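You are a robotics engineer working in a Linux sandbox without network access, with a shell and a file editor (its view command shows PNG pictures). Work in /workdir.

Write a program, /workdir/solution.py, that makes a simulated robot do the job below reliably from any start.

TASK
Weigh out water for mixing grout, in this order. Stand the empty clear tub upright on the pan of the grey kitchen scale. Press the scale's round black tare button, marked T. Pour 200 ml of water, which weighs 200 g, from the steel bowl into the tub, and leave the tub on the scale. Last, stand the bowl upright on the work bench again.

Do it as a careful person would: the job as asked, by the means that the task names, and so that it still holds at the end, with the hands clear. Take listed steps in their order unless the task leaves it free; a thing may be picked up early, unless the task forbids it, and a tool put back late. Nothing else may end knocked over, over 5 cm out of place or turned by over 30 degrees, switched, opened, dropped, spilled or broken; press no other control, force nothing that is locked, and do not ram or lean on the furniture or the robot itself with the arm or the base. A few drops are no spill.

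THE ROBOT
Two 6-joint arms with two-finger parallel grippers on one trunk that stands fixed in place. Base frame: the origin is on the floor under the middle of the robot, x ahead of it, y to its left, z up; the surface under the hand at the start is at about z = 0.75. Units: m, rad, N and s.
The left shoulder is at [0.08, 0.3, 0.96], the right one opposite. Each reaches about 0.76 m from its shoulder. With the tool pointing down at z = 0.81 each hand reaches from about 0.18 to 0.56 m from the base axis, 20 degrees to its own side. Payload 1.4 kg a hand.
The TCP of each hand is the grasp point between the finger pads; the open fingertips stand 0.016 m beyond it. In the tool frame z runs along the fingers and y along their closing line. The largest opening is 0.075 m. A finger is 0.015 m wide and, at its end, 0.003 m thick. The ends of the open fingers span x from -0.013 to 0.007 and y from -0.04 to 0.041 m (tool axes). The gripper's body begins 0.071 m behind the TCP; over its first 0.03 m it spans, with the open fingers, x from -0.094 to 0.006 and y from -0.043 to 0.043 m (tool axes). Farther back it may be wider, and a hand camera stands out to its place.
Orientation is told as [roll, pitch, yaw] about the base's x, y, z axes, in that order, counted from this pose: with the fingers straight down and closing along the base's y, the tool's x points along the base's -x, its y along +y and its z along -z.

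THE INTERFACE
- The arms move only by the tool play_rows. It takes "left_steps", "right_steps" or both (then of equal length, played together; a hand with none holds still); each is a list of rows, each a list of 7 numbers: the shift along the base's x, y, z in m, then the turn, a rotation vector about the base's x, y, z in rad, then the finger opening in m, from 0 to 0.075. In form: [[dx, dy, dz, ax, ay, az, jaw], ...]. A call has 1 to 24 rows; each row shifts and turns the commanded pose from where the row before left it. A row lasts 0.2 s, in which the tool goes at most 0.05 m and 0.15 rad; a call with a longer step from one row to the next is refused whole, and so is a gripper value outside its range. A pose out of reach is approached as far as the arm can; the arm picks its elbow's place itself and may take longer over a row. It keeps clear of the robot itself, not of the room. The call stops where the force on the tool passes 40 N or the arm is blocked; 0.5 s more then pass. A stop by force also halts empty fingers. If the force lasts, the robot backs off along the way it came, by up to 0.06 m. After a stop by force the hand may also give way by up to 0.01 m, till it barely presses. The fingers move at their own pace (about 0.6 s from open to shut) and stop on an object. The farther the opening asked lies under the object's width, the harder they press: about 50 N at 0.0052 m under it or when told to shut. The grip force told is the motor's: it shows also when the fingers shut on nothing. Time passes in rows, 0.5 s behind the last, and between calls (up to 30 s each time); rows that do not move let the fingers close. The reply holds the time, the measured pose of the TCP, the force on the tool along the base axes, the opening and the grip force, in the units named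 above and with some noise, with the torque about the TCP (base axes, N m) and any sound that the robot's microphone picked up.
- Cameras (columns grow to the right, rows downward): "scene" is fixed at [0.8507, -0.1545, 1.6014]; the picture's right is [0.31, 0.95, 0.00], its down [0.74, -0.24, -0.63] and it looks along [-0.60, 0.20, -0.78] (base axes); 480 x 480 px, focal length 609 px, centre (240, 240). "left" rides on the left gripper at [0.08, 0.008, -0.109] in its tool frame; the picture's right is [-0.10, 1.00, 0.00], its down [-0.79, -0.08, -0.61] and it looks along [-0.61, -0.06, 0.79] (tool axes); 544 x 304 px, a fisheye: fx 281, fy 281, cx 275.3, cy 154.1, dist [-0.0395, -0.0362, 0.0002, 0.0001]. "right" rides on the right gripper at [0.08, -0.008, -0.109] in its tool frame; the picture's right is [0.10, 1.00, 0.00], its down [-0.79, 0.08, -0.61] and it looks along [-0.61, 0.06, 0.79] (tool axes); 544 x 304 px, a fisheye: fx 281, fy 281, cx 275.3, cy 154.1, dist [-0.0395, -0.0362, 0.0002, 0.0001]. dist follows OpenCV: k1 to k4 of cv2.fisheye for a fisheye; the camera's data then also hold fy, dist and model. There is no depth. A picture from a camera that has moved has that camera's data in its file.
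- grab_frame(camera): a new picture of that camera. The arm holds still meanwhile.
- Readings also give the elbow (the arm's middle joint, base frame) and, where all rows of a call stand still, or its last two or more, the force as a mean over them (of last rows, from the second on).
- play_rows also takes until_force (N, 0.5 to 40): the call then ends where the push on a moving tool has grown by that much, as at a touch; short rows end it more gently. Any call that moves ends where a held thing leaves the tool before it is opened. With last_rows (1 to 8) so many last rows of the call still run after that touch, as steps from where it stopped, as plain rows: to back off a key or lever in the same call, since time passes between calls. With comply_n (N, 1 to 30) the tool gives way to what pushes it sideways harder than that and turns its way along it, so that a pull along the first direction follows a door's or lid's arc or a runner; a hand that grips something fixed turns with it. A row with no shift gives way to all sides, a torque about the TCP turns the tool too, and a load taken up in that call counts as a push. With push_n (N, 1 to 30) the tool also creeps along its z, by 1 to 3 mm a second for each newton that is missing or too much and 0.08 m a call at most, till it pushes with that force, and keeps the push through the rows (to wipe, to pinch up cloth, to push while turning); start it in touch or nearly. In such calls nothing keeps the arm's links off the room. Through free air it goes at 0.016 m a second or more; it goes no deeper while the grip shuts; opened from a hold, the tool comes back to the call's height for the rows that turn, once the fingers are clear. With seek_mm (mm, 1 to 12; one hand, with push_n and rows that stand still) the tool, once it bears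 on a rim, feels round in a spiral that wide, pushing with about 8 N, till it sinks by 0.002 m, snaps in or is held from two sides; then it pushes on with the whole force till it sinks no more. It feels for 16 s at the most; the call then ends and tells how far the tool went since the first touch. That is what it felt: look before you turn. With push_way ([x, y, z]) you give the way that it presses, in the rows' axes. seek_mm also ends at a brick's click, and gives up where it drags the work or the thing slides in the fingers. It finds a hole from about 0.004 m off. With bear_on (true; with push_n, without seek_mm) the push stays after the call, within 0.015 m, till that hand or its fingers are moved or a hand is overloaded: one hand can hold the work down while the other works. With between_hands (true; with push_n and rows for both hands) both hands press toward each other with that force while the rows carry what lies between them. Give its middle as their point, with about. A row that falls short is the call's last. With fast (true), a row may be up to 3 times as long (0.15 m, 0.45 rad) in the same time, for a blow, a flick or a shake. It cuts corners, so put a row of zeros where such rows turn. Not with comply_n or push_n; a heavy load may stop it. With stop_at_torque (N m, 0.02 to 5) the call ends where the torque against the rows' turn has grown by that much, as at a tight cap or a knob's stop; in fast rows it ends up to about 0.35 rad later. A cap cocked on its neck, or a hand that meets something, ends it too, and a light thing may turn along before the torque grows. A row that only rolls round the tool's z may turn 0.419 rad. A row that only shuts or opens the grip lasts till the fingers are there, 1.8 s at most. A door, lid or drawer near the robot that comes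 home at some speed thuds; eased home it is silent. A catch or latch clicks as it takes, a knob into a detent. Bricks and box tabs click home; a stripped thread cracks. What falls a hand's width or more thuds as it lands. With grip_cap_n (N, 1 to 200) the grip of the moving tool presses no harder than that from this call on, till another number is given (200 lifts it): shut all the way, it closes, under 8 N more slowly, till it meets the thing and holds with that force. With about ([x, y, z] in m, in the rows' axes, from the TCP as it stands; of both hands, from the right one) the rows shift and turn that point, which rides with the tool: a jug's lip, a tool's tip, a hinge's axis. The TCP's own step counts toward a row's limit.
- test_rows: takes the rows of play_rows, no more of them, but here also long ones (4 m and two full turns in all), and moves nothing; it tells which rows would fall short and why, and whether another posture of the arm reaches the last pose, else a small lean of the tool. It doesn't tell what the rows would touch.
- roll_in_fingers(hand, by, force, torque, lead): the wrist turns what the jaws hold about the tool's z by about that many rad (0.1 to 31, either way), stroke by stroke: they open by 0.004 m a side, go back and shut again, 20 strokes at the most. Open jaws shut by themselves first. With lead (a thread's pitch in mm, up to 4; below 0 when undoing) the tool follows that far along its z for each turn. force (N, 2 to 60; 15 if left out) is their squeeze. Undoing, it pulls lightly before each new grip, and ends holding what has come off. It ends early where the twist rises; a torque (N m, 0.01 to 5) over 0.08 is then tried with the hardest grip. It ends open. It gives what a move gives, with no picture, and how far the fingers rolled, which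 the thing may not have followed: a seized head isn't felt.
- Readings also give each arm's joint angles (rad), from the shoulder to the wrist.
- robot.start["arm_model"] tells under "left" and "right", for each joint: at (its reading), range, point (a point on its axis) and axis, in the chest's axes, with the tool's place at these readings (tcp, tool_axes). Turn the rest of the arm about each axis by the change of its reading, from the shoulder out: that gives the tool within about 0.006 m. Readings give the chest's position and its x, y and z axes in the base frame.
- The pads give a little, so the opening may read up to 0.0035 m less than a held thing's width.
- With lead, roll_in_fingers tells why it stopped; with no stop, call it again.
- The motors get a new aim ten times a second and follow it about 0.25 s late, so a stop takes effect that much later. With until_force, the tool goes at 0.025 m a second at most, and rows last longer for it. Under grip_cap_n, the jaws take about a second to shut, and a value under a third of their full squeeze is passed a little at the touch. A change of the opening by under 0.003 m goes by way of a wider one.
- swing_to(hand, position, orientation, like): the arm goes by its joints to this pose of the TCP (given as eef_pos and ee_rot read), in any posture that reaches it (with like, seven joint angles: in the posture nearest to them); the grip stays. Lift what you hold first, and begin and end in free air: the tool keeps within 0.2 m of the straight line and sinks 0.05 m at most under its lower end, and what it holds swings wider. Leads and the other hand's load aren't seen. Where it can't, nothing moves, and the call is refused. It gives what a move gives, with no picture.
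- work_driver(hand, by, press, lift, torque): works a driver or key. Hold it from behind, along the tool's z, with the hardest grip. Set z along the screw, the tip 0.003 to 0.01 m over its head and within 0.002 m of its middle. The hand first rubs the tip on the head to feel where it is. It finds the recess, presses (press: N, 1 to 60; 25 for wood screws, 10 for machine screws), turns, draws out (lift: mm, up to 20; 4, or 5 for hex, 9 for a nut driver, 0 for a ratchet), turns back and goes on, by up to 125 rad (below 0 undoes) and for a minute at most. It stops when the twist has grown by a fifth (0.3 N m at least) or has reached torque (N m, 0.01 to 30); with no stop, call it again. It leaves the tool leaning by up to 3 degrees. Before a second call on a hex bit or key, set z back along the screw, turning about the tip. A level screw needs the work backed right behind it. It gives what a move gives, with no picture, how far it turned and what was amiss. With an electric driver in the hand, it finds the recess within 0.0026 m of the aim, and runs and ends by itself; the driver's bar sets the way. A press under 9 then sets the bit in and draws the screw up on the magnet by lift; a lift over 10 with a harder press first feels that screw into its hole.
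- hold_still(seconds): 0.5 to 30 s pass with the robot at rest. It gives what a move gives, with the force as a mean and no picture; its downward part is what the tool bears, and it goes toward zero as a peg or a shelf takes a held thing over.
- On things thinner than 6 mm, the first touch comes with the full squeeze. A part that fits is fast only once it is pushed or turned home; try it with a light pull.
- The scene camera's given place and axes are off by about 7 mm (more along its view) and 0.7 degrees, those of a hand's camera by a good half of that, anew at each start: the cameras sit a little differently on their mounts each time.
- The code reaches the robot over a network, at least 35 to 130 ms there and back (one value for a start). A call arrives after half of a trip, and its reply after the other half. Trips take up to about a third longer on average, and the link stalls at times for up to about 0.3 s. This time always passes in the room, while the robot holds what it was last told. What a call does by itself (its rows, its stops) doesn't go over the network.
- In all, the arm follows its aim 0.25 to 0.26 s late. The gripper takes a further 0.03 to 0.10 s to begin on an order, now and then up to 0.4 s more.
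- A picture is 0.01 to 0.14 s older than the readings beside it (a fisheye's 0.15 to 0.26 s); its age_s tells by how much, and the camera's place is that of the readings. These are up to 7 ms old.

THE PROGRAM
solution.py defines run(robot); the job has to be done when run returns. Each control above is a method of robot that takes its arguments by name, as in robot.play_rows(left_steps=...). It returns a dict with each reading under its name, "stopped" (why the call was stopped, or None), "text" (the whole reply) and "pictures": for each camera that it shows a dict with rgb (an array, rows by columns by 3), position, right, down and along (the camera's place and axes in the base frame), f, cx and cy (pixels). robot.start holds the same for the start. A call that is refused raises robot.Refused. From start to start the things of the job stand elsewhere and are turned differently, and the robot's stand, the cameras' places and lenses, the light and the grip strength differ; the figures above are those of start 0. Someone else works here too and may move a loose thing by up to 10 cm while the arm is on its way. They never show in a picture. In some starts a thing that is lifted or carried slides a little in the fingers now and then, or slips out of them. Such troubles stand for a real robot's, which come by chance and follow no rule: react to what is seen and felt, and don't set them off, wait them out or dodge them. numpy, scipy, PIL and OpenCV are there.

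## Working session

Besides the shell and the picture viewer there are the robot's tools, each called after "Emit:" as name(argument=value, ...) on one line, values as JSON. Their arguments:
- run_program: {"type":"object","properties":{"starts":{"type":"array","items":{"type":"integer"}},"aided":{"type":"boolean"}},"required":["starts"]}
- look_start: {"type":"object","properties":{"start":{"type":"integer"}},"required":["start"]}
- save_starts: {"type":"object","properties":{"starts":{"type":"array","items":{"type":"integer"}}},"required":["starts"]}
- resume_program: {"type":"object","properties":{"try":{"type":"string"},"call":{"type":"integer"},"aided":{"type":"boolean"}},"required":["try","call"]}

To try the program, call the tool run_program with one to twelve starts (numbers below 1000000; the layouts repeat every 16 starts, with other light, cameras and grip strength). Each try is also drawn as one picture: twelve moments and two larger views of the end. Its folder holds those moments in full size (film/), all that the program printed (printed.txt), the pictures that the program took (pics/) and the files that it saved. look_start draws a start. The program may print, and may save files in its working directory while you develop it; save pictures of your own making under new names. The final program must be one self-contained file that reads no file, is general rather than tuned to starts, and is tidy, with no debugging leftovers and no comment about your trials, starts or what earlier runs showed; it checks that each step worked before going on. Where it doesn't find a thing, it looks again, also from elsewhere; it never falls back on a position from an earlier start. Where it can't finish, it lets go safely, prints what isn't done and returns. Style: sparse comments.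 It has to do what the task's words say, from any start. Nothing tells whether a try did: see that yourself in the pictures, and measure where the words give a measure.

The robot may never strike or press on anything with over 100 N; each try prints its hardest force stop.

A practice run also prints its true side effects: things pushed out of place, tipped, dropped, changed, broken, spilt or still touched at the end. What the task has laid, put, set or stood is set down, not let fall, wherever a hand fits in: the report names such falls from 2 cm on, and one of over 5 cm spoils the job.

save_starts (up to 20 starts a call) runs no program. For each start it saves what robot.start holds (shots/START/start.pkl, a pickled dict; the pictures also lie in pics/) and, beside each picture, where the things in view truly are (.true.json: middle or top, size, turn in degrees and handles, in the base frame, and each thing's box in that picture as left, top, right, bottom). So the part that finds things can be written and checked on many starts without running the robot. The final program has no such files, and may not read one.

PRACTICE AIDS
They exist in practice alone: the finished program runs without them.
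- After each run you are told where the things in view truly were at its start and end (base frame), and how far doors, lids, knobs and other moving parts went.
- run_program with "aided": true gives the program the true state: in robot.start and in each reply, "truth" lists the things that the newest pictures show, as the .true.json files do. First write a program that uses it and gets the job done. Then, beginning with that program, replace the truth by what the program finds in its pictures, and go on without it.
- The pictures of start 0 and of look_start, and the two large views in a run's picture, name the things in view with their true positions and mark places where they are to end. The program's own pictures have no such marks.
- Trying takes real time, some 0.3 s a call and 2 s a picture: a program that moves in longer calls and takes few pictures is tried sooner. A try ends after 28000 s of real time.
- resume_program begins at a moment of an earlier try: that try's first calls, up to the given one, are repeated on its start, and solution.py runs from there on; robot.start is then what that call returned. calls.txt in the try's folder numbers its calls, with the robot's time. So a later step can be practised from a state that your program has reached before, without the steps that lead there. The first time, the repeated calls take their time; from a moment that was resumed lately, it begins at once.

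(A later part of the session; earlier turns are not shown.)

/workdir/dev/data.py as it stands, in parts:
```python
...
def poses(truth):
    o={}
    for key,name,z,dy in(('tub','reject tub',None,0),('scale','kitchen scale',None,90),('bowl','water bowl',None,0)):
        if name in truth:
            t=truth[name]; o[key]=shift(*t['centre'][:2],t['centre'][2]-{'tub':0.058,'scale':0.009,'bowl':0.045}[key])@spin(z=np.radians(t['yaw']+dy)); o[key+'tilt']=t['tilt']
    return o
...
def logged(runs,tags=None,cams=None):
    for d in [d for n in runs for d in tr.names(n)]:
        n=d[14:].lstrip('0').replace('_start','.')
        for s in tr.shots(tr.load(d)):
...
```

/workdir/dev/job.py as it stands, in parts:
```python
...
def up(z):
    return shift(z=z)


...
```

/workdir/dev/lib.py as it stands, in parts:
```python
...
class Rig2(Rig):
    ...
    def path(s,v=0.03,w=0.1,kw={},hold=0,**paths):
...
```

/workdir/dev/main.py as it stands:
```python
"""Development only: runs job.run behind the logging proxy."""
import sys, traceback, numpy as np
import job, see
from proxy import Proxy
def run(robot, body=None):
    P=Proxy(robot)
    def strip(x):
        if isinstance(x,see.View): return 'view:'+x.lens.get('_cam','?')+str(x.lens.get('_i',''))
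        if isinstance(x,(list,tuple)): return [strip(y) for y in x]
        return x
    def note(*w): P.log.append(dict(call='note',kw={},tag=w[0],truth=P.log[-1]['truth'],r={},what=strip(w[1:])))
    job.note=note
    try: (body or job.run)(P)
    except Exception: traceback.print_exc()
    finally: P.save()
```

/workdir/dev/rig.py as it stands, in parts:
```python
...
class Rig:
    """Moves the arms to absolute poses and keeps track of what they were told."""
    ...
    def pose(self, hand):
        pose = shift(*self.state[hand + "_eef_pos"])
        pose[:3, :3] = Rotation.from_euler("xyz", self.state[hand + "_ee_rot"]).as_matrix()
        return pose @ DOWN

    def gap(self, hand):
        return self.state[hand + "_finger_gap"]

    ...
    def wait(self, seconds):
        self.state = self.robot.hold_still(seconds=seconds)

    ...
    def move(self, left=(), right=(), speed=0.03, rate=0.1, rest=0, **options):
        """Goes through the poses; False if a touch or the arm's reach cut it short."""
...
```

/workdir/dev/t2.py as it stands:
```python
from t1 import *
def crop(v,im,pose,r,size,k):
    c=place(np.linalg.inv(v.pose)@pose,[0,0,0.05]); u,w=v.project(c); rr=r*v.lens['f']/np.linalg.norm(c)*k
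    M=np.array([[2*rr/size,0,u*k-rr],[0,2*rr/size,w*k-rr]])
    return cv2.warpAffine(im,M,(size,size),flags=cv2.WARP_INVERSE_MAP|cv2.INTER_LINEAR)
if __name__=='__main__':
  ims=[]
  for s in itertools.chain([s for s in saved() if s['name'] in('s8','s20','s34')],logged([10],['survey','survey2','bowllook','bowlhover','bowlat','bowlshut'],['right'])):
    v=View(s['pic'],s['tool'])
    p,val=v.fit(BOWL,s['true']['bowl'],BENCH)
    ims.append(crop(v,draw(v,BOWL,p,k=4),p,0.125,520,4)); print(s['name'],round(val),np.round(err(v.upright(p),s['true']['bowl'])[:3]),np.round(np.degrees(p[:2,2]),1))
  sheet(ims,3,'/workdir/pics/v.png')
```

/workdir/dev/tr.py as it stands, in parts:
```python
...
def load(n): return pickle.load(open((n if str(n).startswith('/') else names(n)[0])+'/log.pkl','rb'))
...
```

```bash
cd /workdir/dev; python3 rep.py 13.3 13.24
```

```text
== 013_start3
9 3.4 survey | scale s 113 l 111 r 125 | tub ['scene3', 'left4', 'right5'] [[119, 56], [79, 59], [115, 73]] 119(3 1 4 0°) 78(0 -6 -6 1°) 114(0 7 0 1°) at [0.337 0.205] 0
16 34.0 carry_tub.reach_tub | scale s 113 r 125 | tub ['scene12', 'right13'] [[108, 56], [117, 67]] 108(3 1 4 0°) 116(-1 5 2 1°) at [0.337 0.205] 0
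26 48.2 carry_tub.regard | scale s 114 r 125 | held ['scene22', 'right23'] 175 err (1 2 2 1°) lean 0 true 1 vs expected [-1  2  1  0 -1  0] gap 0.0137
32 56.9 carry_tub.regard | scale s 75 r 120 | held ['scene28', 'right29'] 120 err (4 4 4 0°) lean 4 true 5 vs expected [ 2 10 -1  2  0 -1] gap 0.0136
45 72.7 watch | scale s 98 l 120 r 116 | tub ['scene39', 'left40', 'right41'] [[71, 50], [74, 57], [85, 70]] 71(5 4 3 1°) 73(6 -3 -7 0°) 84(7 7 -2 1°) at [ 0.444 -0.031] 0
  ! 51 95.1 work.tare.press ['heard: click']
61 103.1 tare.watch | scale r 95 s 100 l 121 r 119 | grams [(0.94, 0), (0.95, 0), (0.94, 0)]
62 103.1 tare.watch | scale | grams [(0.94, 0), (0.95, 0), (0.94, 0)]
63 103.1 tare.watch | scale | bowl ['scene55', 'left56', 'right57'] [[103, 33], [89, 42], [89, 35]] 102(-3 -8 -6) 89(6 -9 -8) 89(7 -1 1) at [ 0.357 -0.229] 0
67 111.1 take_bowl | scale | bowl ['right66'] [[116]] 115(-1 -2 2) at [ 0.357 -0.229] 0
75 120.8 regard | scale s 100 | held ['scene73'] 96 err (-7 -7 -12) lean 5 true 2 vs expected [ -5  -8 -17  -5  -1  -3] gap 0.014
  ! 76 125.6 work.add_water.bring ['stopped in row 12 (right hand): the held thing left the tool; the commanded pose is now the measured one']
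78 126.8 upset ['the bowl slipped out of the fingers']
86 128.6 watch | scale s 92 l 111 r 112 | tub ['scene80', 'left81', 'right82'] [[68, 49], [75, 56], [84, 69]] 68(5 4 3 1°) 75(5 -3 -6 1°) 83(8 6 -4 0°) at [ 0.444 -0.031] 0
94 140.7 watch | scale s 90 l 110 r 112 | grams [(0.94, 0), (0.94, 0), (0.96, 0)]
95 140.7 watch | scale | tub ['scene88', 'left89', 'right90'] [[41, 39], [51, 40], [38, 36]] 34(54 14 -2 84°) 51(30 -25 -1 73°) 37(48 -11 -2 81°) at [ 0.444 -0.031] 0
99 148.5 take_bowl | scale | tub ['right98'] [[38]] 38(36 73 -8 87°) at [ 0.444 -0.031] 0
108 152.9 take_bowl.survey | scale s 94 l 98 r 114 | tub ['scene102', 'left103', 'right104'] [[42, 35], [44, 40], [40, 37]] 43(140 -48 -30 83°) at [ 0.444 -0.031] 0
116 160.3 take_bowl.survey | scale s 90 l 104 r 104 | tub ['scene110', 'left111', 'right112'] [[47, 37], [35, 35], [52, 42]] 33(50 34 -3 80°) 51(52 54 1 -89°) at [ 0.444 -0.031] 0
124 170.0 take_bowl.survey | scale s 90 l 96 r 34 | tub ['scene118', 'left119', 'right120'] [[39, 37], [49, 46], [35, 33]] 48(43 -41 -2 86°) at [ 0.444 -0.031] 0
132 177.0 take_bowl.survey | scale s 91 l 98 r 105 | tub ['scene126', 'left127', 'right128'] [[41, 34], [50, 49], [39, 38]] 49(65 -45 -3 78°) at [ 0.444 -0.031] 0
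{'rest': 501, 'restpic': 271} end 177.0 calls 79 pictures 37
== 013_start24
9 3.5 survey | scale s 124 l 111 r 131 | tub ['scene3', 'left4', 'right5'] [[99, 75], [89, 70], [93, 80]] 98(-3 -1 -4 0°) 89(-2 -7 -7 -1°) 92(-2 1 0 0°) at [0.309 0.18 ] 0
16 32.8 carry_tub.reach_tub | scale s 124 r 127 | tub ['scene12', 'right13'] [[86, 68], [112, 81]] 85(-1 0 0 0°) 112(-5 -1 3 0°) at [0.309 0.18 ] 0
26 47.6 carry_tub.regard | scale s 125 r 128 | held ['scene22', 'right23'] 136 err (-1 0 1 0°) lean 19 true 21 vs expected [  4  42 -38  19  -3  -5] gap 0.0155
32 56.7 carry_tub.regard | scale s 76 r 120 | held ['scene28', 'right29'] 153 err (-2 0 0 0°) lean 5 true 5 vs expected [ 0  3 -4  3  0 -1] gap 0.0154
45 72.0 watch | scale s 112 l 120 r 120 | tub ['scene39', 'left40', 'right41'] [[107, 52], [82, 66], [86, 70]] 106(-2 -1 -3 1°) 82(1 -3 -5 1°) 86(1 3 -2 1°) at [ 0.449 -0.029] 0
  ! 51 95.1 work.tare.press ['heard: click']
61 103.3 tare.watch | scale r 86 s 113 l 122 r 124 | grams [(0.93, 0), (0.94, 0), (0.96, 0)]
62 103.3 tare.watch | scale | grams [(0.93, 0), (0.94, 0), (0.96, 0)]
63 103.3 tare.watch | scale | bowl ['scene55', 'left56', 'right57'] [[110, 41], [87, 45], [85, 35]] 109(2 3 2) 87(2 -2 -3) 85(4 1 -4) at [ 0.367 -0.269] 0
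67 111.6 take_bowl | scale | bowl ['right66'] [[118]] 117(-1 3 -2) at [ 0.367 -0.269] 0
75 121.2 regard | scale s 115 | held ['scene73'] 91 err (-2 -3 -2) lean 7 true 6 vs expected [ -1 -12 -11  -6  -1  -2] gap 0.0139
82 132.8 add_water | scale l 119 | tub ['left80'] [[81, 64]] 81(25 15 -5 6°) at [ 0.449 -0.029] 0
89 146.0 regard | scale s 114 | held ['scene87'] 84 err (0 1 3) lean 3 true 4 vs expected [ 5  3 -1  0 -4 -2] gap 0.0127
94 154.0 upset ['the tub has been moved']
103 158.1 watch | scale s 113 l 122 r 125 | tub ['scene97', 'left98', 'right99'] [[107, 51], [84, 67], [86, 69]] 106(-2 -1 -3 1°) 83(1 -3 -5 1°) 86(1 2 -1 0°) at [ 0.449 -0.029] 0
111 169.8 watch | scale s 113 l 122 r 125 | grams [(0.93, 0), (0.95, 0), (0.95, 0)]
112 169.8 watch | scale | bowl ['scene105', 'left106', 'right107'] [[110, 41], [83, 49], [85, 38]] 110(2 4 2) 83(4 -10 -7) 85(3 1 -4) at [ 0.363 -0.273] 0
116 177.8 take_bowl | scale | bowl ['right115'] [[120]] 119(-1 3 -2) at [ 0.363 -0.273] 0
124 188.2 regard | scale s 114 | held ['scene122'] 93 err (0 -1 2) lean 5 true 3 vs expected [ 1 -7 -5 -4  0 -1] gap 0.0133
131 199.5 add_water | scale l 119 | tub ['left129'] [[83, 64]] 82(25 15 -5 6°) at [ 0.449 -0.029] 0
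138 214.2 regard | scale s 114 | held ['scene136'] 77 err (0 0 3) lean 1 true 2 vs expected [ 1  0  0 -1 -1  0] gap 0.0133
143 222.5 upset ['the tub has been moved']
152 226.7 watch | scale s 113 l 122 r 123 | tub ['scene146', 'left147', 'right148'] [[106, 52], [85, 67], [85, 66]] 105(-2 -1 -3 1°) 85(1 -4 -5 1°) 84(1 2 -2 0°) at [ 0.449 -0.029] 0
160 237.2 watch | scale s 113 l 122 r 123 | grams [(0.92, 0), (0.95, 0), (0.96, 0)]
161 237.2 watch | scale | bowl ['scene154', 'left155', 'right156'] [[117, 41], [83, 49], [81, 35]] 116(3 4 2) 83(6 -13 -9) 80(3 0 -4) at [ 0.359 -0.272] 0
165 244.0 take_bowl | scale | bowl ['right164'] [[118]] 117(-1 3 -2) at [ 0.359 -0.272] 0
173 253.7 regard | scale s 114 | held ['scene171'] 135 err (4 6 11) lean 18 true 18 vs expected [ -5 -22 -36 -20   5  -6] gap 0.0078
176 260.1 upset ['the bowl slipped out of the fingers']
184 262.5 watch | scale s 102 l 117 r 115 | tub ['scene178', 'left179', 'right180'] [[105, 55], [86, 66], [86, 68]] 105(-2 -1 -4 1°) 85(1 -4 -6 1°) 86(1 2 -2 0°) at [ 0.449 -0.029] 0
192 275.1 watch | scale s 101 l 116 r 114 | grams [(0.92, 0), (0.95, 0), (0.95, 0)]
193 275.1 watch | scale | bowl ['scene186', 'left187', 'right188'] [[111, 46], [58, 47], [75, 33]] 110(4 6 2) 57(8 -10 -6) 75(-2 1 1) at [ 0.423 -0.385] 0
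197 282.9 take_bowl | scale | bowl ['right196'] [[112]] 112(-1 3 -2) at [ 0.423 -0.385] 0
205 292.1 regard | scale s 102 | held ['scene203'] 100 err (6 11 14) lean 13 true 13 vs expected [ 15 -11 -25 -13  -7  -8] gap 0.0071
212 305.0 add_water | scale l 113 | tub ['left210'] [[79, 60]] 79(23 15 -4 6°) at [ 0.449 -0.029] 0
  ! 213 314.0 work.add_water.bring ['right hand out of reach, approached as far as the arm can: row 22 (row 22: joint 4 at its end (1 is at the shoulder); short by 0.008 m and 0.0 rad)']
  ! 214 315.0 work.add_water.bring ['right hand out of reach, approached as far as the arm can: row 2 (row 2: joint 4 at its end (1 is at the shoulder); short by 0.005 m and 0.017 rad)']
219 319.8 regard | scale s 101 | held ['scene217'] 93 err (6 11 15) lean 6 true 6 vs expected [ 10   1 -10  -2  -6  -4] gap 0.0069
224 328.1 upset ['the tub has been moved']
  ! 225 330.1 work.stand_tub.watch.rise ['right hand out of reach, approached as far as the arm can: row 7 (row 7: joint 4 at its end (1 is at the shoulder); short by 0.018 m and 0.0 rad)']
233 332.9 watch | scale s 101 l 115 r 115 | tub ['scene227', 'left228', 'right229'] [[104, 52], [84, 65], [87, 69]] 103(-2 -2 -4 1°) 83(0 -4 -4 1°) 86(1 2 -3 1°) at [ 0.449 -0.029] 0
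241 344.5 watch | scale s 101 l 116 r 114 | grams [(0.93, 0), (0.94, 0), (0.95, 0)]
242 344.5 watch | scale | bowl ['scene235', 'left236', 'right237'] [[108, 47], [54, 37], [73, 33]] 107(4 5 2) 53(6 -7 -5) 73(-1 0 -1) at [ 0.419 -0.383] 0
246 353.3 take_bowl | scale | bowl ['right245'] [[109]] 108(0 1 -1) at [ 0.419 -0.383] 0
254 362.3 regard | scale s 102 | held ['scene252'] 84 err (5 8 10) lean 4 true 3 vs expected [ 4  5 -6 -3 -1 -1] gap 0.0119
261 375.0 add_water | scale l 114 | tub ['left259'] [[77, 60]] 77(23 14 -5 6°) at [ 0.449 -0.029] 0
268 389.4 regard | scale s 102 | held ['scene266'] 102 err (7 11 14) lean 12 true 12 vs expected [  7 -18 -22 -12  -4  -6] gap 0.0058
273 397.8 upset ['the tub has been moved']
282 402.6 watch | scale s 102 l 115 r 115 | tub ['scene276', 'left277', 'right278'] [[104, 56], [82, 65], [87, 68]] 103(-2 -2 -4 1°) 82(0 -4 -5 1°) 86(0 2 -2 1°) at [ 0.449 -0.029] 0
290 412.1 watch | scale s 102 l 116 r 114 | grams [(0.93, 0), (0.94, 0), (0.95, 0)]
291 412.1 watch | scale | bowl ['scene284', 'left285', 'right286'] [[107, 46], [52, 38], [75, 75]] 107(4 6 1) 51(2 -1 -3) 75(-3 0 0) at [ 0.417 -0.39 ] 0
295 420.6 take_bowl | scale | bowl ['right294'] [[113]] 112(-2 2 -3) at [ 0.417 -0.39 ] 0
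303 429.9 regard | scale s 102 | held ['scene301'] 77 err (3 5 7) lean 3 true 3 vs expected [ 5  4 -4 -3  1 -3] gap 0.0125
310 442.8 add_water | scale l 114 | tub ['left308'] [[78, 60]] 78(24 14 -5 6°) at [ 0.449 -0.029] 0
317 456.4 regard | scale s 102 | held ['scene315'] 81 err (6 10 12) lean 1 true 2 vs expected [2 4 3 0 1 2] gap 0.0125
322 464.0 upset ['the tub has been moved']
{'rest': 981, 'restpic': 266} end 466.2 calls 211 pictures 68
```

View /workdir/runs/013_start3/film.png

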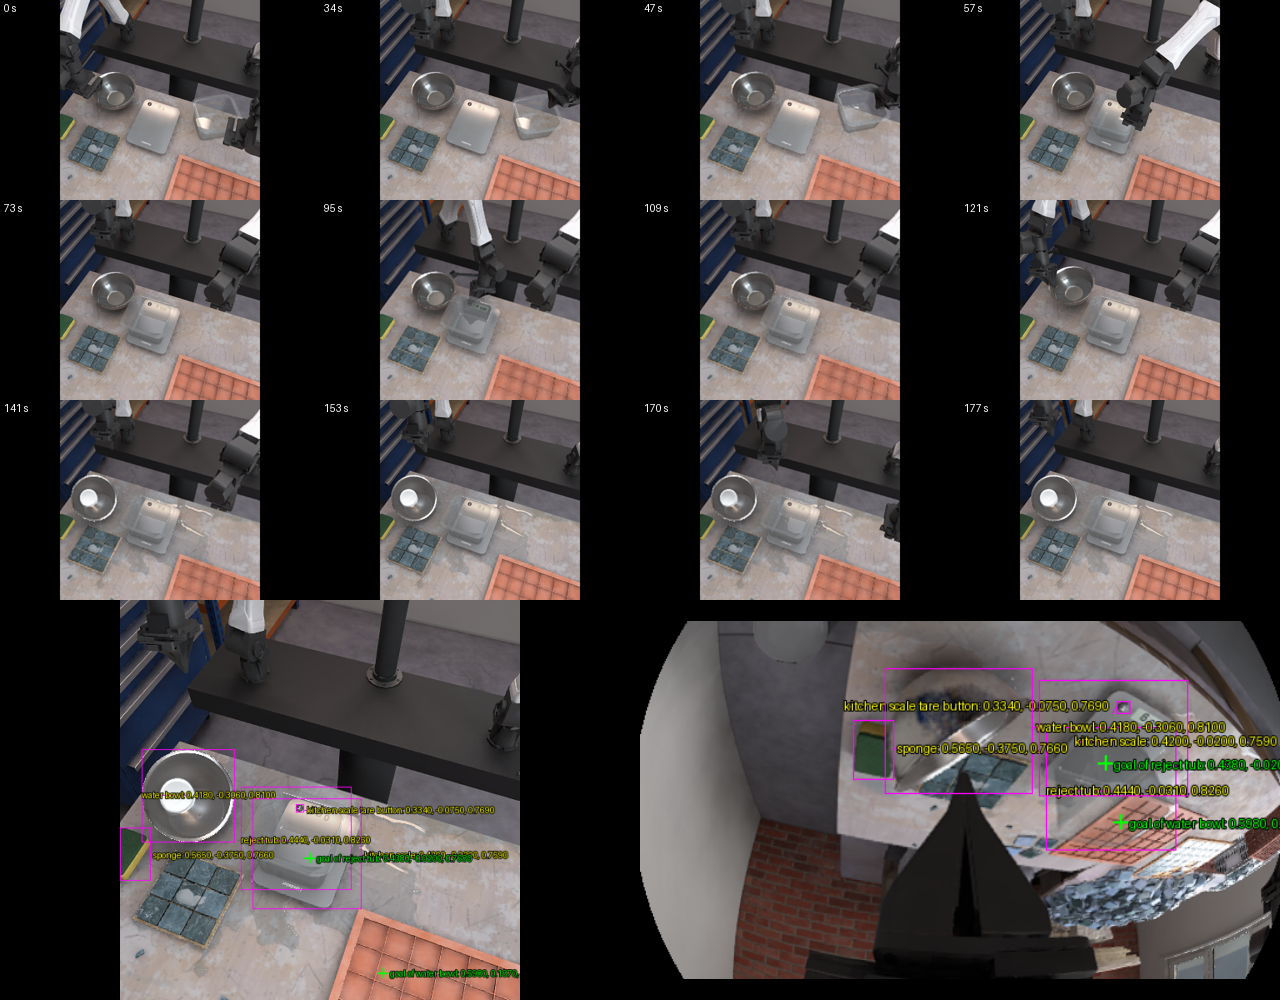

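View /workdir/runs/013_start24/film.png

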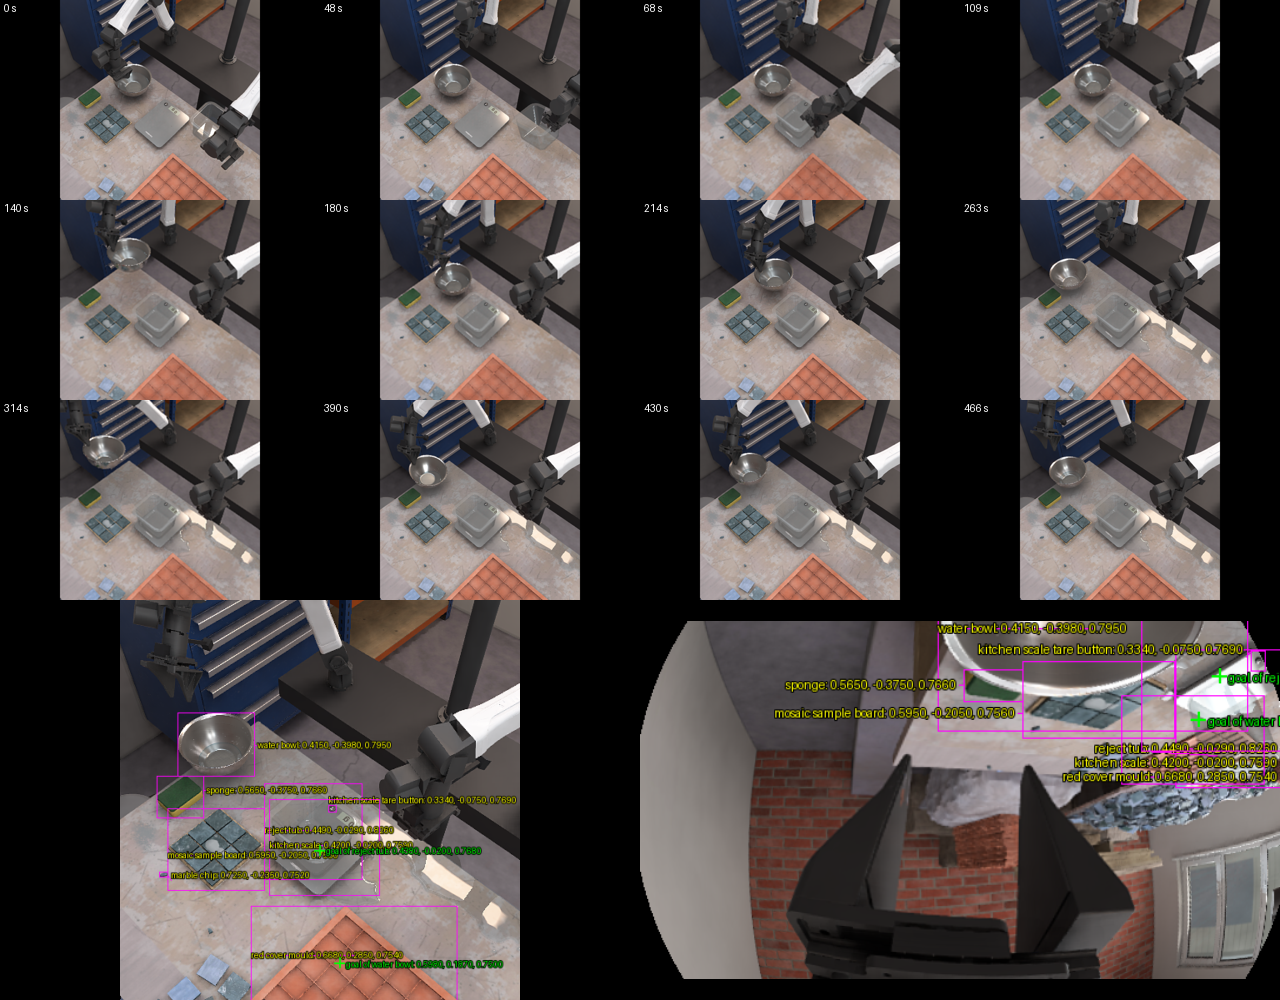

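```bash
cd /workdir/dev; cat data.py tr.py; cat > slip.py <<'E'
from data import *
from see import *
def show(n,a=0,b=10**6,hand='right',key='bowl'):
    L=tr.load(n)
    for i,x in enumerate(L):
        if not a<=i<=b or x['call'] not in('play_rows','hold_still'): continue
        r=x['r']; T=poses(x['truth'])
        t=[v for k,v in x['truth'].items() if k.startswith('water' if key=='bowl' else 'reject')]
        rows=x['kw'].get(hand+'_steps')
        print(i,r['t'],x['tag'][-22:],len(rows) if rows else 0,'pos',r[hand+'_eef_pos'],'rot',r[hand+'_ee_rot'],'gap',r[hand+'_finger_gap'],'g',r[hand+'_gripper_force'],'F',r[hand+'_contact_force'],np.round(T[key][:3,3],3) if key in T else '',T.get(key+'tilt'))
if __name__=='__main__': show(sys.argv[1],int(sys.argv[2]),int(sys.argv[3]))
E
python3 slip.py 13.3 66 78; python3 slip.py 13.24 66 176; cat /workdir/runs/013_start3/printed.txt | tail -20
```

```text
import sys,json,glob,os,pickle; sys.path.insert(0,'/workdir/dev')
import numpy as np
from rig import *
import tr
def poses(truth):
    o={}
    for key,name,z,dy in(('tub','reject tub',None,0),('scale','kitchen scale',None,90),('bowl','water bowl',None,0)):
        if name in truth:
            t=truth[name]; o[key]=shift(*t['centre'][:2],t['centre'][2]-{'tub':0.058,'scale':0.009,'bowl':0.045}[key])@spin(z=np.radians(t['yaw']+dy)); o[key+'tilt']=t['tilt']
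    return o
def tool(state,h):
    p=shift(*state[h+'_eef_pos']); p[:3,:3]=Rotation.from_euler('xyz',state[h+'_ee_rot']).as_matrix(); return p@DOWN
def saved(cams=('scene',)):
    for d in sorted(glob.glob('/workdir/shots/*'),key=lambda s:int(s.split('/')[-1])):
        s=pickle.load(open(d+'/start.pkl','rb')); truth={}
        for f in glob.glob(d+'/pics/*.true.json'):
            truth.update({t['name']:t for t in json.load(open(f))['things']})
        for c in cams:
            yield dict(name='s'+d.split('/')[-1],cam=c,tag='start',pic=s['pictures'][c],truth=truth,true=poses(truth),state=s,tool=None if c=='scene' else tool(s,c))
def logged(runs,tags=None,cams=None):
    for d in [d for n in runs for d in tr.names(n)]:
        n=d[14:].lstrip('0').replace('_start','.')
        for s in tr.shots(tr.load(d)):
            if (tags is None or any(t==s['tag'] or t in s['tag'].split('.') for t in tags)) and (cams is None or s['cam'] in cams):
                s.update(name=f"{n}:{s['i']}",true=poses(s['truth']),tool=None if s['cam']=='scene' else tool(s['state'],s['cam'])); yield s
if __name__=='__main__':
    for s in saved():
        t=s['truth']; print(s['name'],*[(t[n]['centre'],t[n]['yaw']) for n in('reject tub','water bowl','kitchen scale')],t['work bench']['top'][2],np.round(s['pic']['position'],2))
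    print({(n,tuple(s['truth'][n]['size'])) for s in saved() for n in('reject tub','water bowl','kitchen scale')})
import sys,pickle,glob,numpy as np
sys.path.insert(0,'/workdir/dev')
def names(n):
    n=str(n); a,_,b=n.partition('.'); return sorted(glob.glob('/workdir/runs/%03d_%s'%(int(a),'start'+b if b else '*')),key=lambda d:int(d.split('start')[-1]))
def load(n): return pickle.load(open((n if str(n).startswith('/') else names(n)[0])+'/log.pkl','rb'))
def shots(L):
    st=None
    for i,e in enumerate(L):
        if 'left_eef_pos' in e['r']: st=e['r']
        if e['call']=='grab_frame':
            c=e['kw']['camera']; yield dict(i=i,cam=c,tag=e['tag'],pic=e['r']['pictures'][c],truth=e['truth'],state=st)
def extra(r): return [l for l in r['text'].split('\n') if not l.startswith(('t:','left_','right_','chest','left j','right j','taken'))]
if __name__=='__main__':
    L=load(sys.argv[1]); last=None
    for i,e in enumerate(L):
        if e['call'] in('play_rows','hold_still') and extra(e['r']): print('  !',i,e['tag'],e['r']['t'],extra(e['r']))
    for s in shots(L):
        if s['tag']==last or s['tag']=='pour': continue
        last=s['tag']; h='right' if s['tag'].startswith(('bowl','t','p','end')) and s['tag']!='placed' else 'left'
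        o=s['truth']['water bowl' if h=='right' else 'reject tub']; r=s['state']
        print(s['i'],s['tag'],r['t'],r[h+'_eef_pos'],r[h+'_ee_rot'],'Fz',r[h+'_contact_force'][2],r[h+'_finger_gap'],r[h+'_gripper_force'],o['centre'],o['yaw'],o['tilt'])
68 113.2 rk.add_water.take_bowl 4 pos [0.3792, -0.315, 0.8759] rot [0.201, -0.628, 0.148] gap 0.0649 g 0.1 F [4.3, -1.7, 1.3] [ 0.357 -0.229  0.75 ] 0
69 115.4 rk.add_water.take_bowl 8 pos [0.3801, -0.3156, 0.8199] rot [0.203, -0.644, 0.138] gap 0.0649 g 0.1 F [0.8, 0.5, 1.8] [ 0.357 -0.229  0.75 ] 0
70 116.6 rk.add_water.take_bowl 1 pos [0.3797, -0.3161, 0.8196] rot [0.201, -0.648, 0.143] gap 0.0141 g 56.9 F [0.7, 0.6, 2.6] [ 0.357 -0.229  0.75 ] 0
71 119.0 work.add_water.bring 9 pos [0.3608, -0.322, 0.8389] rot [0.161, -0.558, 0.157] gap 0.014 g 56.7 F [0.0, 1.0, -9.1] [ 0.339 -0.236  0.765] 5
72 120.8 work.add_water.bring 6 pos [0.3765, -0.3196, 0.8549] rot [0.187, -0.62, 0.143] gap 0.014 g 57.2 F [-0.6, 1.1, -9.0] [ 0.356 -0.233  0.783] 2
76 125.6 work.add_water.bring 14 pos [0.4048, -0.3055, 0.9954] rot [0.337, -0.722, 0.112] gap 0.0003 g 44.1 F [1.9, -0.8, 1.7] [ 0.409 -0.304  0.765] 46
77 126.8 work.add_water 1 pos [0.4045, -0.305, 0.9942] rot [0.339, -0.719, 0.108] gap 0.0501 g 0.0 F [-1.5, 0.6, -0.2] [ 0.417 -0.306  0.765] 46
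68 113.8 rk.add_water.take_bowl 4 pos [0.388, -0.3516, 0.8713] rot [0.204, -0.63, 0.141] gap 0.0651 g 0.1 F [4.3, -1.3, 0.3] [ 0.367 -0.269  0.75 ] 0
69 115.8 rk.add_water.take_bowl 7 pos [0.3913, -0.3519, 0.8151] rot [0.199, -0.643, 0.143] gap 0.0651 g 0.1 F [-1.1, -0.5, 1.8] [ 0.367 -0.269  0.75 ] 0
70 117.0 rk.add_water.take_bowl 1 pos [0.3913, -0.3502, 0.8151] rot [0.211, -0.646, 0.131] gap 0.0144 g 54.8 F [-0.5, -0.8, 2.1] [ 0.367 -0.269  0.75 ] 0
71 119.5 work.add_water.bring 9 pos [0.3713, -0.3537, 0.8402] rot [0.182, -0.564, 0.15] gap 0.0139 g 55.2 F [-0.3, 0.1, -8.3] [ 0.348 -0.274  0.765] 7
72 121.2 work.add_water.bring 6 pos [0.3857, -0.355, 0.8555] rot [0.187, -0.613, 0.142] gap 0.0139 g 55.0 F [0.7, 1.0, -9.1] [ 0.364 -0.275  0.78 ] 6
76 126.1 work.add_water.bring 13 pos [0.4031, -0.3543, 0.9955] rot [0.304, -0.637, 0.11] gap 0.0139 g 54.7 F [-1.4, 1.9, -8.8] [ 0.378 -0.272  0.926] 2
77 127.5 work.add_water.bring 4 pos [0.3969, -0.349, 0.9982] rot [0.344, -0.646, 0.098] gap 0.0139 g 54.9 F [4.1, -1.3, -5.0] [ 0.371 -0.266  0.931] 3
78 131.4 work.add_water.bring 16 pos [0.4988, -0.2151, 0.9956] rot [0.344, -0.612, 0.108] gap 0.0127 g 54.2 F [-5.0, -0.1, -9.5] [ 0.475 -0.129  0.926] 4
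79 132.8 work.add_water.bring 4 pos [0.506, -0.2154, 1.0048] rot [0.346, -0.634, 0.103] gap 0.0127 g 55.1 F [-5.7, -0.4, -9.1] [ 0.482 -0.128  0.935] 5
83 140.2 work.add_water.bring 16 pos [0.4034, -0.3464, 1.0079] rot [0.349, -0.665, 0.096] gap 0.0127 g 55.0 F [3.2, -1.2, -5.4] [ 0.379 -0.263  0.936] 5
84 141.6 work.add_water.bring 4 pos [0.3921, -0.345, 0.9984] rot [0.358, -0.644, 0.089] gap 0.0127 g 54.7 F [3.6, -2.0, -4.9] [ 0.366 -0.261  0.928] 4
85 144.8 work.add_water.bring 13 pos [0.386, -0.3445, 0.8667] rot [0.35, -0.653, 0.093] gap 0.0127 g 55.7 F [0.0, 0.2, -4.0] [ 0.361 -0.261  0.795] 5
86 146.0 work.add_water.bring 3 pos [0.3883, -0.3439, 0.8537] rot [0.36, -0.637, 0.092] gap 0.0127 g 55.3 F [-3.1, 0.5, -5.7] [ 0.363 -0.262  0.783] 4
90 148.8 work.add_water.bring 4 pos [0.3942, -0.347, 0.839] rot [0.368, -0.594, 0.124] gap 0.0127 g 55.1 F [-3.9, 1.2, -6.4] [ 0.365 -0.266  0.769] 3
91 149.8 work.add_water.bring 2 pos [0.3962, -0.3489, 0.8418] rot [0.365, -0.583, 0.124] gap 0.0127 g 55.3 F [-3.7, 0.9, -6.3] [ 0.367 -0.267  0.772] 2
92 153.0 work.add_water 13 pos [0.3929, -0.3549, 0.8204] rot [0.332, -0.57, 0.135] gap 0.0126 g 54.7 F [-2.1, -2.8, 7.8] [ 0.364 -0.274  0.751] 2
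93 154.0 work.add_water 1 pos [0.3948, -0.3534, 0.8162] rot [0.337, -0.576, 0.127] gap 0.0496 g 0.1 F [-0.1, -0.6, 2.5] [ 0.363 -0.273  0.75 ] 0
95 156.0 k.stand_tub.watch.rise 7 pos [0.3913, -0.348, 0.9447] rot [0.354, -0.562, 0.12] gap 0.0496 g 0.0 F [0.2, -0.2, -2.0] [ 0.363 -0.273  0.75 ] 0
96 158.1 work.stand_tub.watch 7 pos [0.2882, -0.232, 1.0301] rot [0.007, -0.344, 0.306] gap 0.0001 g 42.6 F [0.0, 0.4, -1.7] [ 0.363 -0.273  0.75 ] 0
104 169.8 work.watch 2 pos [0.2885, -0.232, 1.0309] rot [0.007, -0.347, 0.306] gap 0.0001 g 42.2 F [-0.7, -0.1, -1.6] [ 0.363 -0.273  0.75 ] 0
114 177.8 rk.add_water.take_bowl 9 pos [0.367, -0.3654, 0.9054] rot [0.161, -0.253, 0.216] gap 0.0651 g 0.1 F [0.5, -0.3, 1.6] [ 0.363 -0.273  0.75 ] 0
117 180.3 rk.add_water.take_bowl 4 pos [0.3831, -0.3546, 0.8716] rot [0.202, -0.63, 0.141] gap 0.0651 g 0.1 F [-0.5, 1.3, -0.7] [ 0.363 -0.273  0.75 ] 0
118 182.6 rk.add_water.take_bowl 8 pos [0.3857, -0.3553, 0.8176] rot [0.197, -0.644, 0.143] gap 0.0651 g 0.1 F [-0.2, -0.7, 1.9] [ 0.363 -0.273  0.75 ] 0
119 184.0 rk.add_water.take_bowl 1 pos [0.3856, -0.3524, 0.8181] rot [0.22, -0.646, 0.129] gap 0.0134 g 54.9 F [-1.5, -0.2, 2.5] [ 0.367 -0.269  0.75 ] 0
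120 186.4 work.add_water.bring 9 pos [0.3666, -0.3582, 0.8403] rot [0.176, -0.56, 0.152] gap 0.0133 g 54.7 F [-0.3, 0.2, -8.6] [ 0.344 -0.278  0.767] 6
121 188.2 work.add_water.bring 6 pos [0.3821, -0.3577, 0.8546] rot [0.187, -0.618, 0.135] gap 0.0133 g 54.4 F [-0.2, 1.9, -9.0] [ 0.362 -0.277  0.781] 3
125 193.1 work.add_water.bring 13 pos [0.392, -0.3595, 0.99] rot [0.269, -0.641, 0.105] gap 0.0133 g 54.6 F [-1.0, 1.9, -8.4] [ 0.37  -0.277  0.921] 1
126 194.3 work.add_water.bring 3 pos [0.3883, -0.3538, 0.9962] rot [0.293, -0.667, 0.099] gap 0.0133 g 54.9 F [3.0, -1.0, -4.4] [ 0.366 -0.271  0.928] 2
127 198.1 work.add_water.bring 16 pos [0.4906, -0.2169, 0.993] rot [0.302, -0.626, 0.101] gap 0.0133 g 55.2 F [-5.8, -2.1, -7.9] [ 0.469 -0.131  0.928] 2
128 199.5 work.add_water.bring 4 pos [0.5027, -0.2165, 1.003] rot [0.302, -0.649, 0.096] gap 0.0133 g 55.1 F [-5.0, -0.6, -8.7] [ 0.482 -0.13   0.938] 3
132 208.2 work.add_water.bring 16 pos [0.3982, -0.3531, 1.0056] rot [0.31, -0.677, 0.075] gap 0.0133 g 55.4 F [4.2, -0.8, -4.8] [ 0.377 -0.269  0.938] 3
133 209.8 work.add_water.bring 5 pos [0.3822, -0.35, 0.995] rot [0.313, -0.654, 0.098] gap 0.0133 g 55.2 F [3.0, 0.4, -5.2] [ 0.358 -0.267  0.928] 2
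134 213.0 work.add_water.bring 13 pos [0.3757, -0.3486, 0.8618] rot [0.302, -0.667, 0.105] gap 0.0133 g 55.0 F [0.2, -0.5, -3.8] [ 0.353 -0.266  0.794] 3
135 214.2 work.add_water.bring 3 pos [0.3801, -0.3494, 0.8506] rot [0.319, -0.647, 0.093] gap 0.0133 g 54.9 F [-4.0, 1.9, -5.4] [ 0.357 -0.267  0.784] 2
139 217.3 work.add_water.bring 4 pos [0.3836, -0.3516, 0.8363] rot [0.328, -0.637, 0.079] gap 0.0133 g 55.1 F [-1.4, 1.0, -5.2] [ 0.361 -0.268  0.771] 3
140 218.3 work.add_water.bring 2 pos [0.3831, -0.3515, 0.8358] rot [0.33, -0.634, 0.077] gap 0.0133 g 55.3 F [-5.4, 3.3, -6.3] [ 0.36  -0.268  0.77 ] 3
141 221.5 work.add_water 13 pos [0.3811, -0.3573, 0.8157] rot [0.313, -0.621, 0.08] gap 0.0133 g 55.2 F [-4.1, -1.2, 8.2] [ 0.36  -0.274  0.752] 3
142 222.5 work.add_water 1 pos [0.3849, -0.3561, 0.8105] rot [0.311, -0.632, 0.082] gap 0.0503 g 0.1 F [0.3, -1.1, 1.9] [ 0.359 -0.272  0.75 ] 0
144 224.7 k.stand_tub.watch.rise 8 pos [0.3817, -0.3522, 0.9464] rot [0.323, -0.62, 0.075] gap 0.0503 g 0.1 F [0.1, 0.9, -1.6] [ 0.359 -0.272  0.75 ] 0
145 226.7 work.stand_tub.watch 7 pos [0.2893, -0.2274, 1.0296] rot [0.002, -0.358, 0.309] gap 0.0001 g 38.3 F [-1.2, -0.4, -2.0] [ 0.359 -0.272  0.75 ] 0
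153 237.2 work.watch 2 pos [0.2896, -0.2273, 1.03] rot [0.001, -0.36, 0.309] gap 0.0001 g 37.3 F [-1.7, -0.5, -2.4] [ 0.359 -0.272  0.75 ] 0
163 244.0 rk.add_water.take_bowl 9 pos [0.3616, -0.3633, 0.9032] rot [0.157, -0.251, 0.218] gap 0.065 g 0.2 F [0.7, 0.1, 1.1] [ 0.359 -0.272  0.75 ] 0
166 246.2 rk.add_water.take_bowl 4 pos [0.3805, -0.3531, 0.8724] rot [0.199, -0.63, 0.145] gap 0.065 g 0.1 F [6.1, -3.5, 0.4] [ 0.359 -0.272  0.75 ] 0
167 248.2 rk.add_water.take_bowl 7 pos [0.3821, -0.3546, 0.8163] rot [0.194, -0.644, 0.143] gap 0.065 g 0.1 F [1.0, -0.5, 2.0] [ 0.359 -0.272  0.75 ] 0
168 249.4 rk.add_water.take_bowl 1 pos [0.3806, -0.3505, 0.8167] rot [0.223, -0.646, 0.131] gap 0.0138 g 55.0 F [-0.3, -0.6, 2.1] [ 0.361 -0.269  0.75 ] 0
169 251.8 work.add_water.bring 9 pos [0.3639, -0.3585, 0.8417] rot [0.175, -0.562, 0.152] gap 0.0133 g 55.1 F [0.2, 0.8, -8.1] [ 0.341 -0.279  0.765] 6
170 253.7 work.add_water.bring 6 pos [0.3894, -0.3498, 0.8702] rot [0.238, -0.683, 0.114] gap 0.0078 g 51.6 F [-0.5, -0.3, 1.3] [ 0.362 -0.28   0.757] 16
174 259.1 work.add_water.bring 14 pos [0.3986, -0.3566, 1.0128] rot [0.672, -0.759, -0.081] gap 0.0008 g 55.2 F [-2.3, 3.6, -4.8] [ 0.397 -0.329  0.851] 53
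175 260.1 work.add_water 1 pos [0.4018, -0.3541, 1.0206] rot [0.71, -0.785, -0.098] gap 0.0505 g 0.1 F [-1.7, 2.8, -2.8] [ 0.423 -0.386  0.75 ] 0
Not done: the bowl can't be found
```

```bash
cd /workdir/dev; cat pv.py; head -50 /workdir/runs/013_start3/calls.txt | cut -c1-150 | sed -n 28,50p; python3 - <<'E'
from data import *
L=tr.load('13.3'); print(L[70]['truth']['water bowl']); 
for i in (69,70,72,76,77): print(i, list((L[i]['r'].get('pictures') or {}).keys()))
print(L[76]['r']['text'])
E
```

```text
from t2 import *
ims=[]
for a in sys.argv[2:]:
    n,ii=a.split(':'); L=tr.load(n)
    for i in ii.split(','):
        i=max(k for k in range(int(i)+1) if L[k]['call']=='grab_frame'); x=L[i]; c=x['kw']['camera']; im=x['r']['pictures'][c]['rgb'].copy()
        if c!='scene': im=np.ascontiguousarray(im[::-1,::-1])
        cv2.putText(im,f"{n}:{i} {x['tag'][-40:]}",(4,14),0,0.45,(255,255,0),1); ims.append(im)
sheet(ims,int(sys.argv[1]),'/workdir/pics/v.png')
28 72.9 s grab_frame
29 90.0 s play_rows
30 90.1 s grab_frame
31 92.9 s play_rows
32 93.9 s play_rows
33 95.1 s play_rows
34 97.1 s play_rows
35 100.3 s play_rows
36 103.1 s play_rows
37 103.1 s grab_frame
38 103.2 s grab_frame
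39 103.3 s grab_frame
40 108.9 s test_rows
41 111.1 s play_rows
42 111.2 s grab_frame
43 113.2 s play_rows
44 115.4 s play_rows
45 116.6 s play_rows
46 119.0 s play_rows
47 120.8 s play_rows
48 120.9 s grab_frame
49 125.6 s play_rows
50 126.8 s play_rows
{'name': 'water bowl', 'centre': [0.357, -0.229, 0.795], 'size': [0.19, 0.187, 0.09], 'yaw': 171.0, 'tilt': 0, 'foot_top_z': [0.75, 0.84]}
69 []
70 []
72 []
76 []
77 []
t: 125.6
left_eef_pos: [0.3325, 0.1917, 0.9679]
left_ee_rot: [-0.002, 0.007, 0.011]
left_contact_force: [0.0, 0.3, 0.7]
left_moment: [-0.05, -0.03, 0.0]
left_finger_gap: 0.0
left_gripper_force: 43.7
left_joint angles: [0.328, 0.243, 0.0, 1.602, 1.302, 1.567, 0.339]
left_elbow: [0.1398, 0.2719, 1.2159]
right_eef_pos: [0.4048, -0.3055, 0.9954]
right_ee_rot: [0.337, -0.722, 0.112]
right_contact_force: [1.9, -0.8, 1.7]
right_moment: [0.05, 0.08, 0.06]
right_finger_gap: 0.0003
right_gripper_force: 44.1
right_joint angles: [-0.237, -0.091, 0.0, 1.976, 0.667, 1.019, -0.307]
right_elbow: [0.0555, -0.3006, 1.2218]
right joints allow a turn about the tool's z of: [2.443, -1.745]
chest position: [-0.0, 0.0001, 0.9601]
chest axes: [[1.0, 0.0, 0.0], [0.0, 1.0, 0.0], [0.0, 0.0, 1.0]]
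stopped in row 12 (right hand): the held thing left the tool; the commanded pose is now the measured one
```

```bash
cd /workdir/dev; python3 - <<'E'
from data import *
for s in logged([10],cams=['right']): print(s['name'],s['tag'],end='; ')
E
python3 pv.py 2 13.3:66,128,104,120
```

```text
10.0:5 survey; 10.0:9 survey2; 10.0:30 over; 10.0:40 check; 10.0:44 tarelook; 10.0:46 tareabove; 10.0:48 pressed; 10.0:50 tared; 10.0:53 bowllook; 10.0:55 bowlhover; 10.0:58 bowlat; 10.0:60 bowlshut; 10.0:63 bowllift; 10.0:66 bowlhigh; 10.0:69 bowlover; 10.0:77 tilted; 10.0:141 pouring; 10.0:185 bowlback; 10.0:187 bowldown; 10.0:190 end; 
```

View /workdir/pics/v.png

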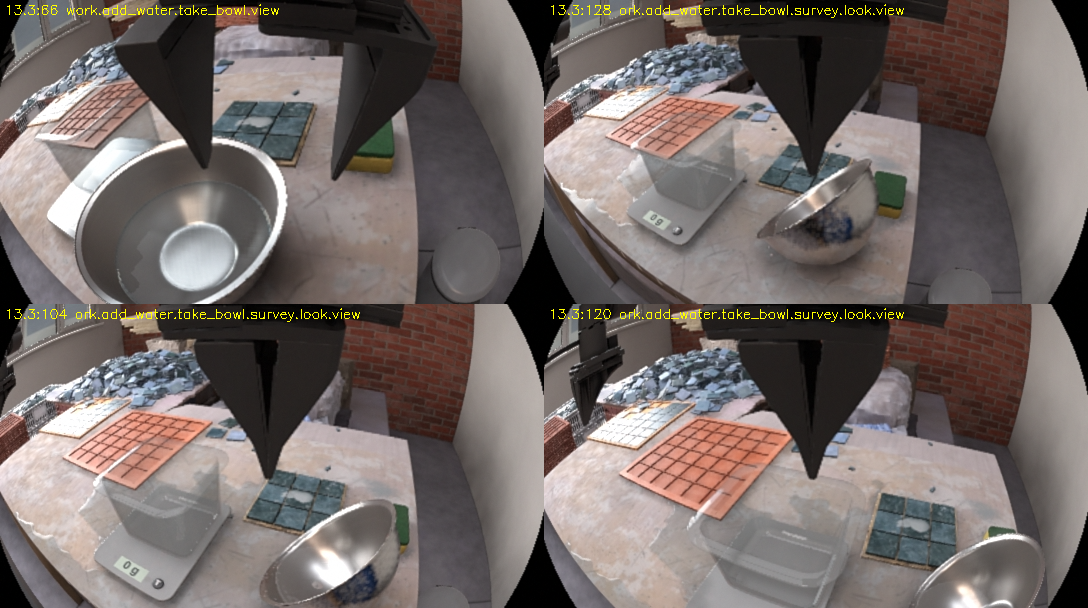

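```bash
cd /workdir/dev; python3 pv.py 2 10.0:58,60,63,66,77,141
```

```text
(no output)
```

View /workdir/pics/v.png

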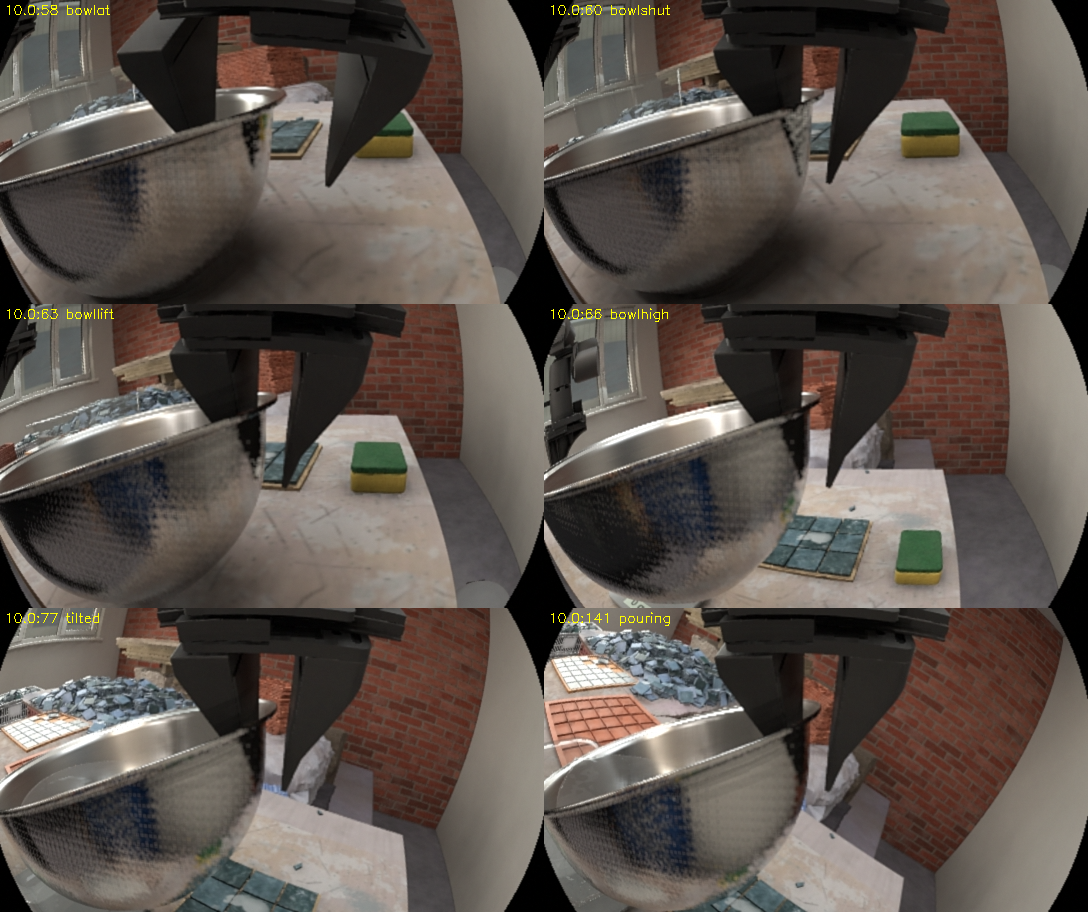

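```bash
cd /workdir/dev; cat /workdir/solution.py; cat > exp.py <<'E'
from job import *
import data
def true_bowl(robot):
    return robot.truth['water bowl']
def tell(robot, rig, tag):
    b=robot.truth['water bowl']; p=rig.pose('right')
    print(tag, rig.state['t'], 'tcp-centre', np.round((p[:3,3]-b['centre'])*1000).astype(int), 'z', b['centre'][2], 'tilt', b['tilt'], 'yaw', b['yaw'], 'rot', rig.state['right_ee_rot'], 'gap', rig.gap('right'), 'g', rig.state['right_gripper_force'], 'Fz', rig.state['right_contact_force'][2], rig.state['stopped'] or '')
def lift(robot):
    rig=Rig(robot); rig.jaw={'left':0.0,'right':0.0}
    tell(robot,rig,'start')
    for k in range(14):
        rig.move(right=[up(0.01)@rig.aim['right']],speed=0.011); tell(robot,rig,'up')
        if rig.gap('right')<0.004: break
    for k in range(10):
        if rig.gap('right')<0.004: break
        rig.wait(1.0); tell(robot,rig,'wait')
E
cat > /workdir/solution.py <<'E'
import sys; sys.path.insert(0,'/workdir/dev')
import main, exp
def run(robot): main.run(robot, exp.lift)
E
ls /workdir/runs | tail -5
```

```text
import sys
sys.path.insert(0,'/workdir/dev')
from main import run
012_start5
013_start13
013_start24
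013_start3
013_start4
```

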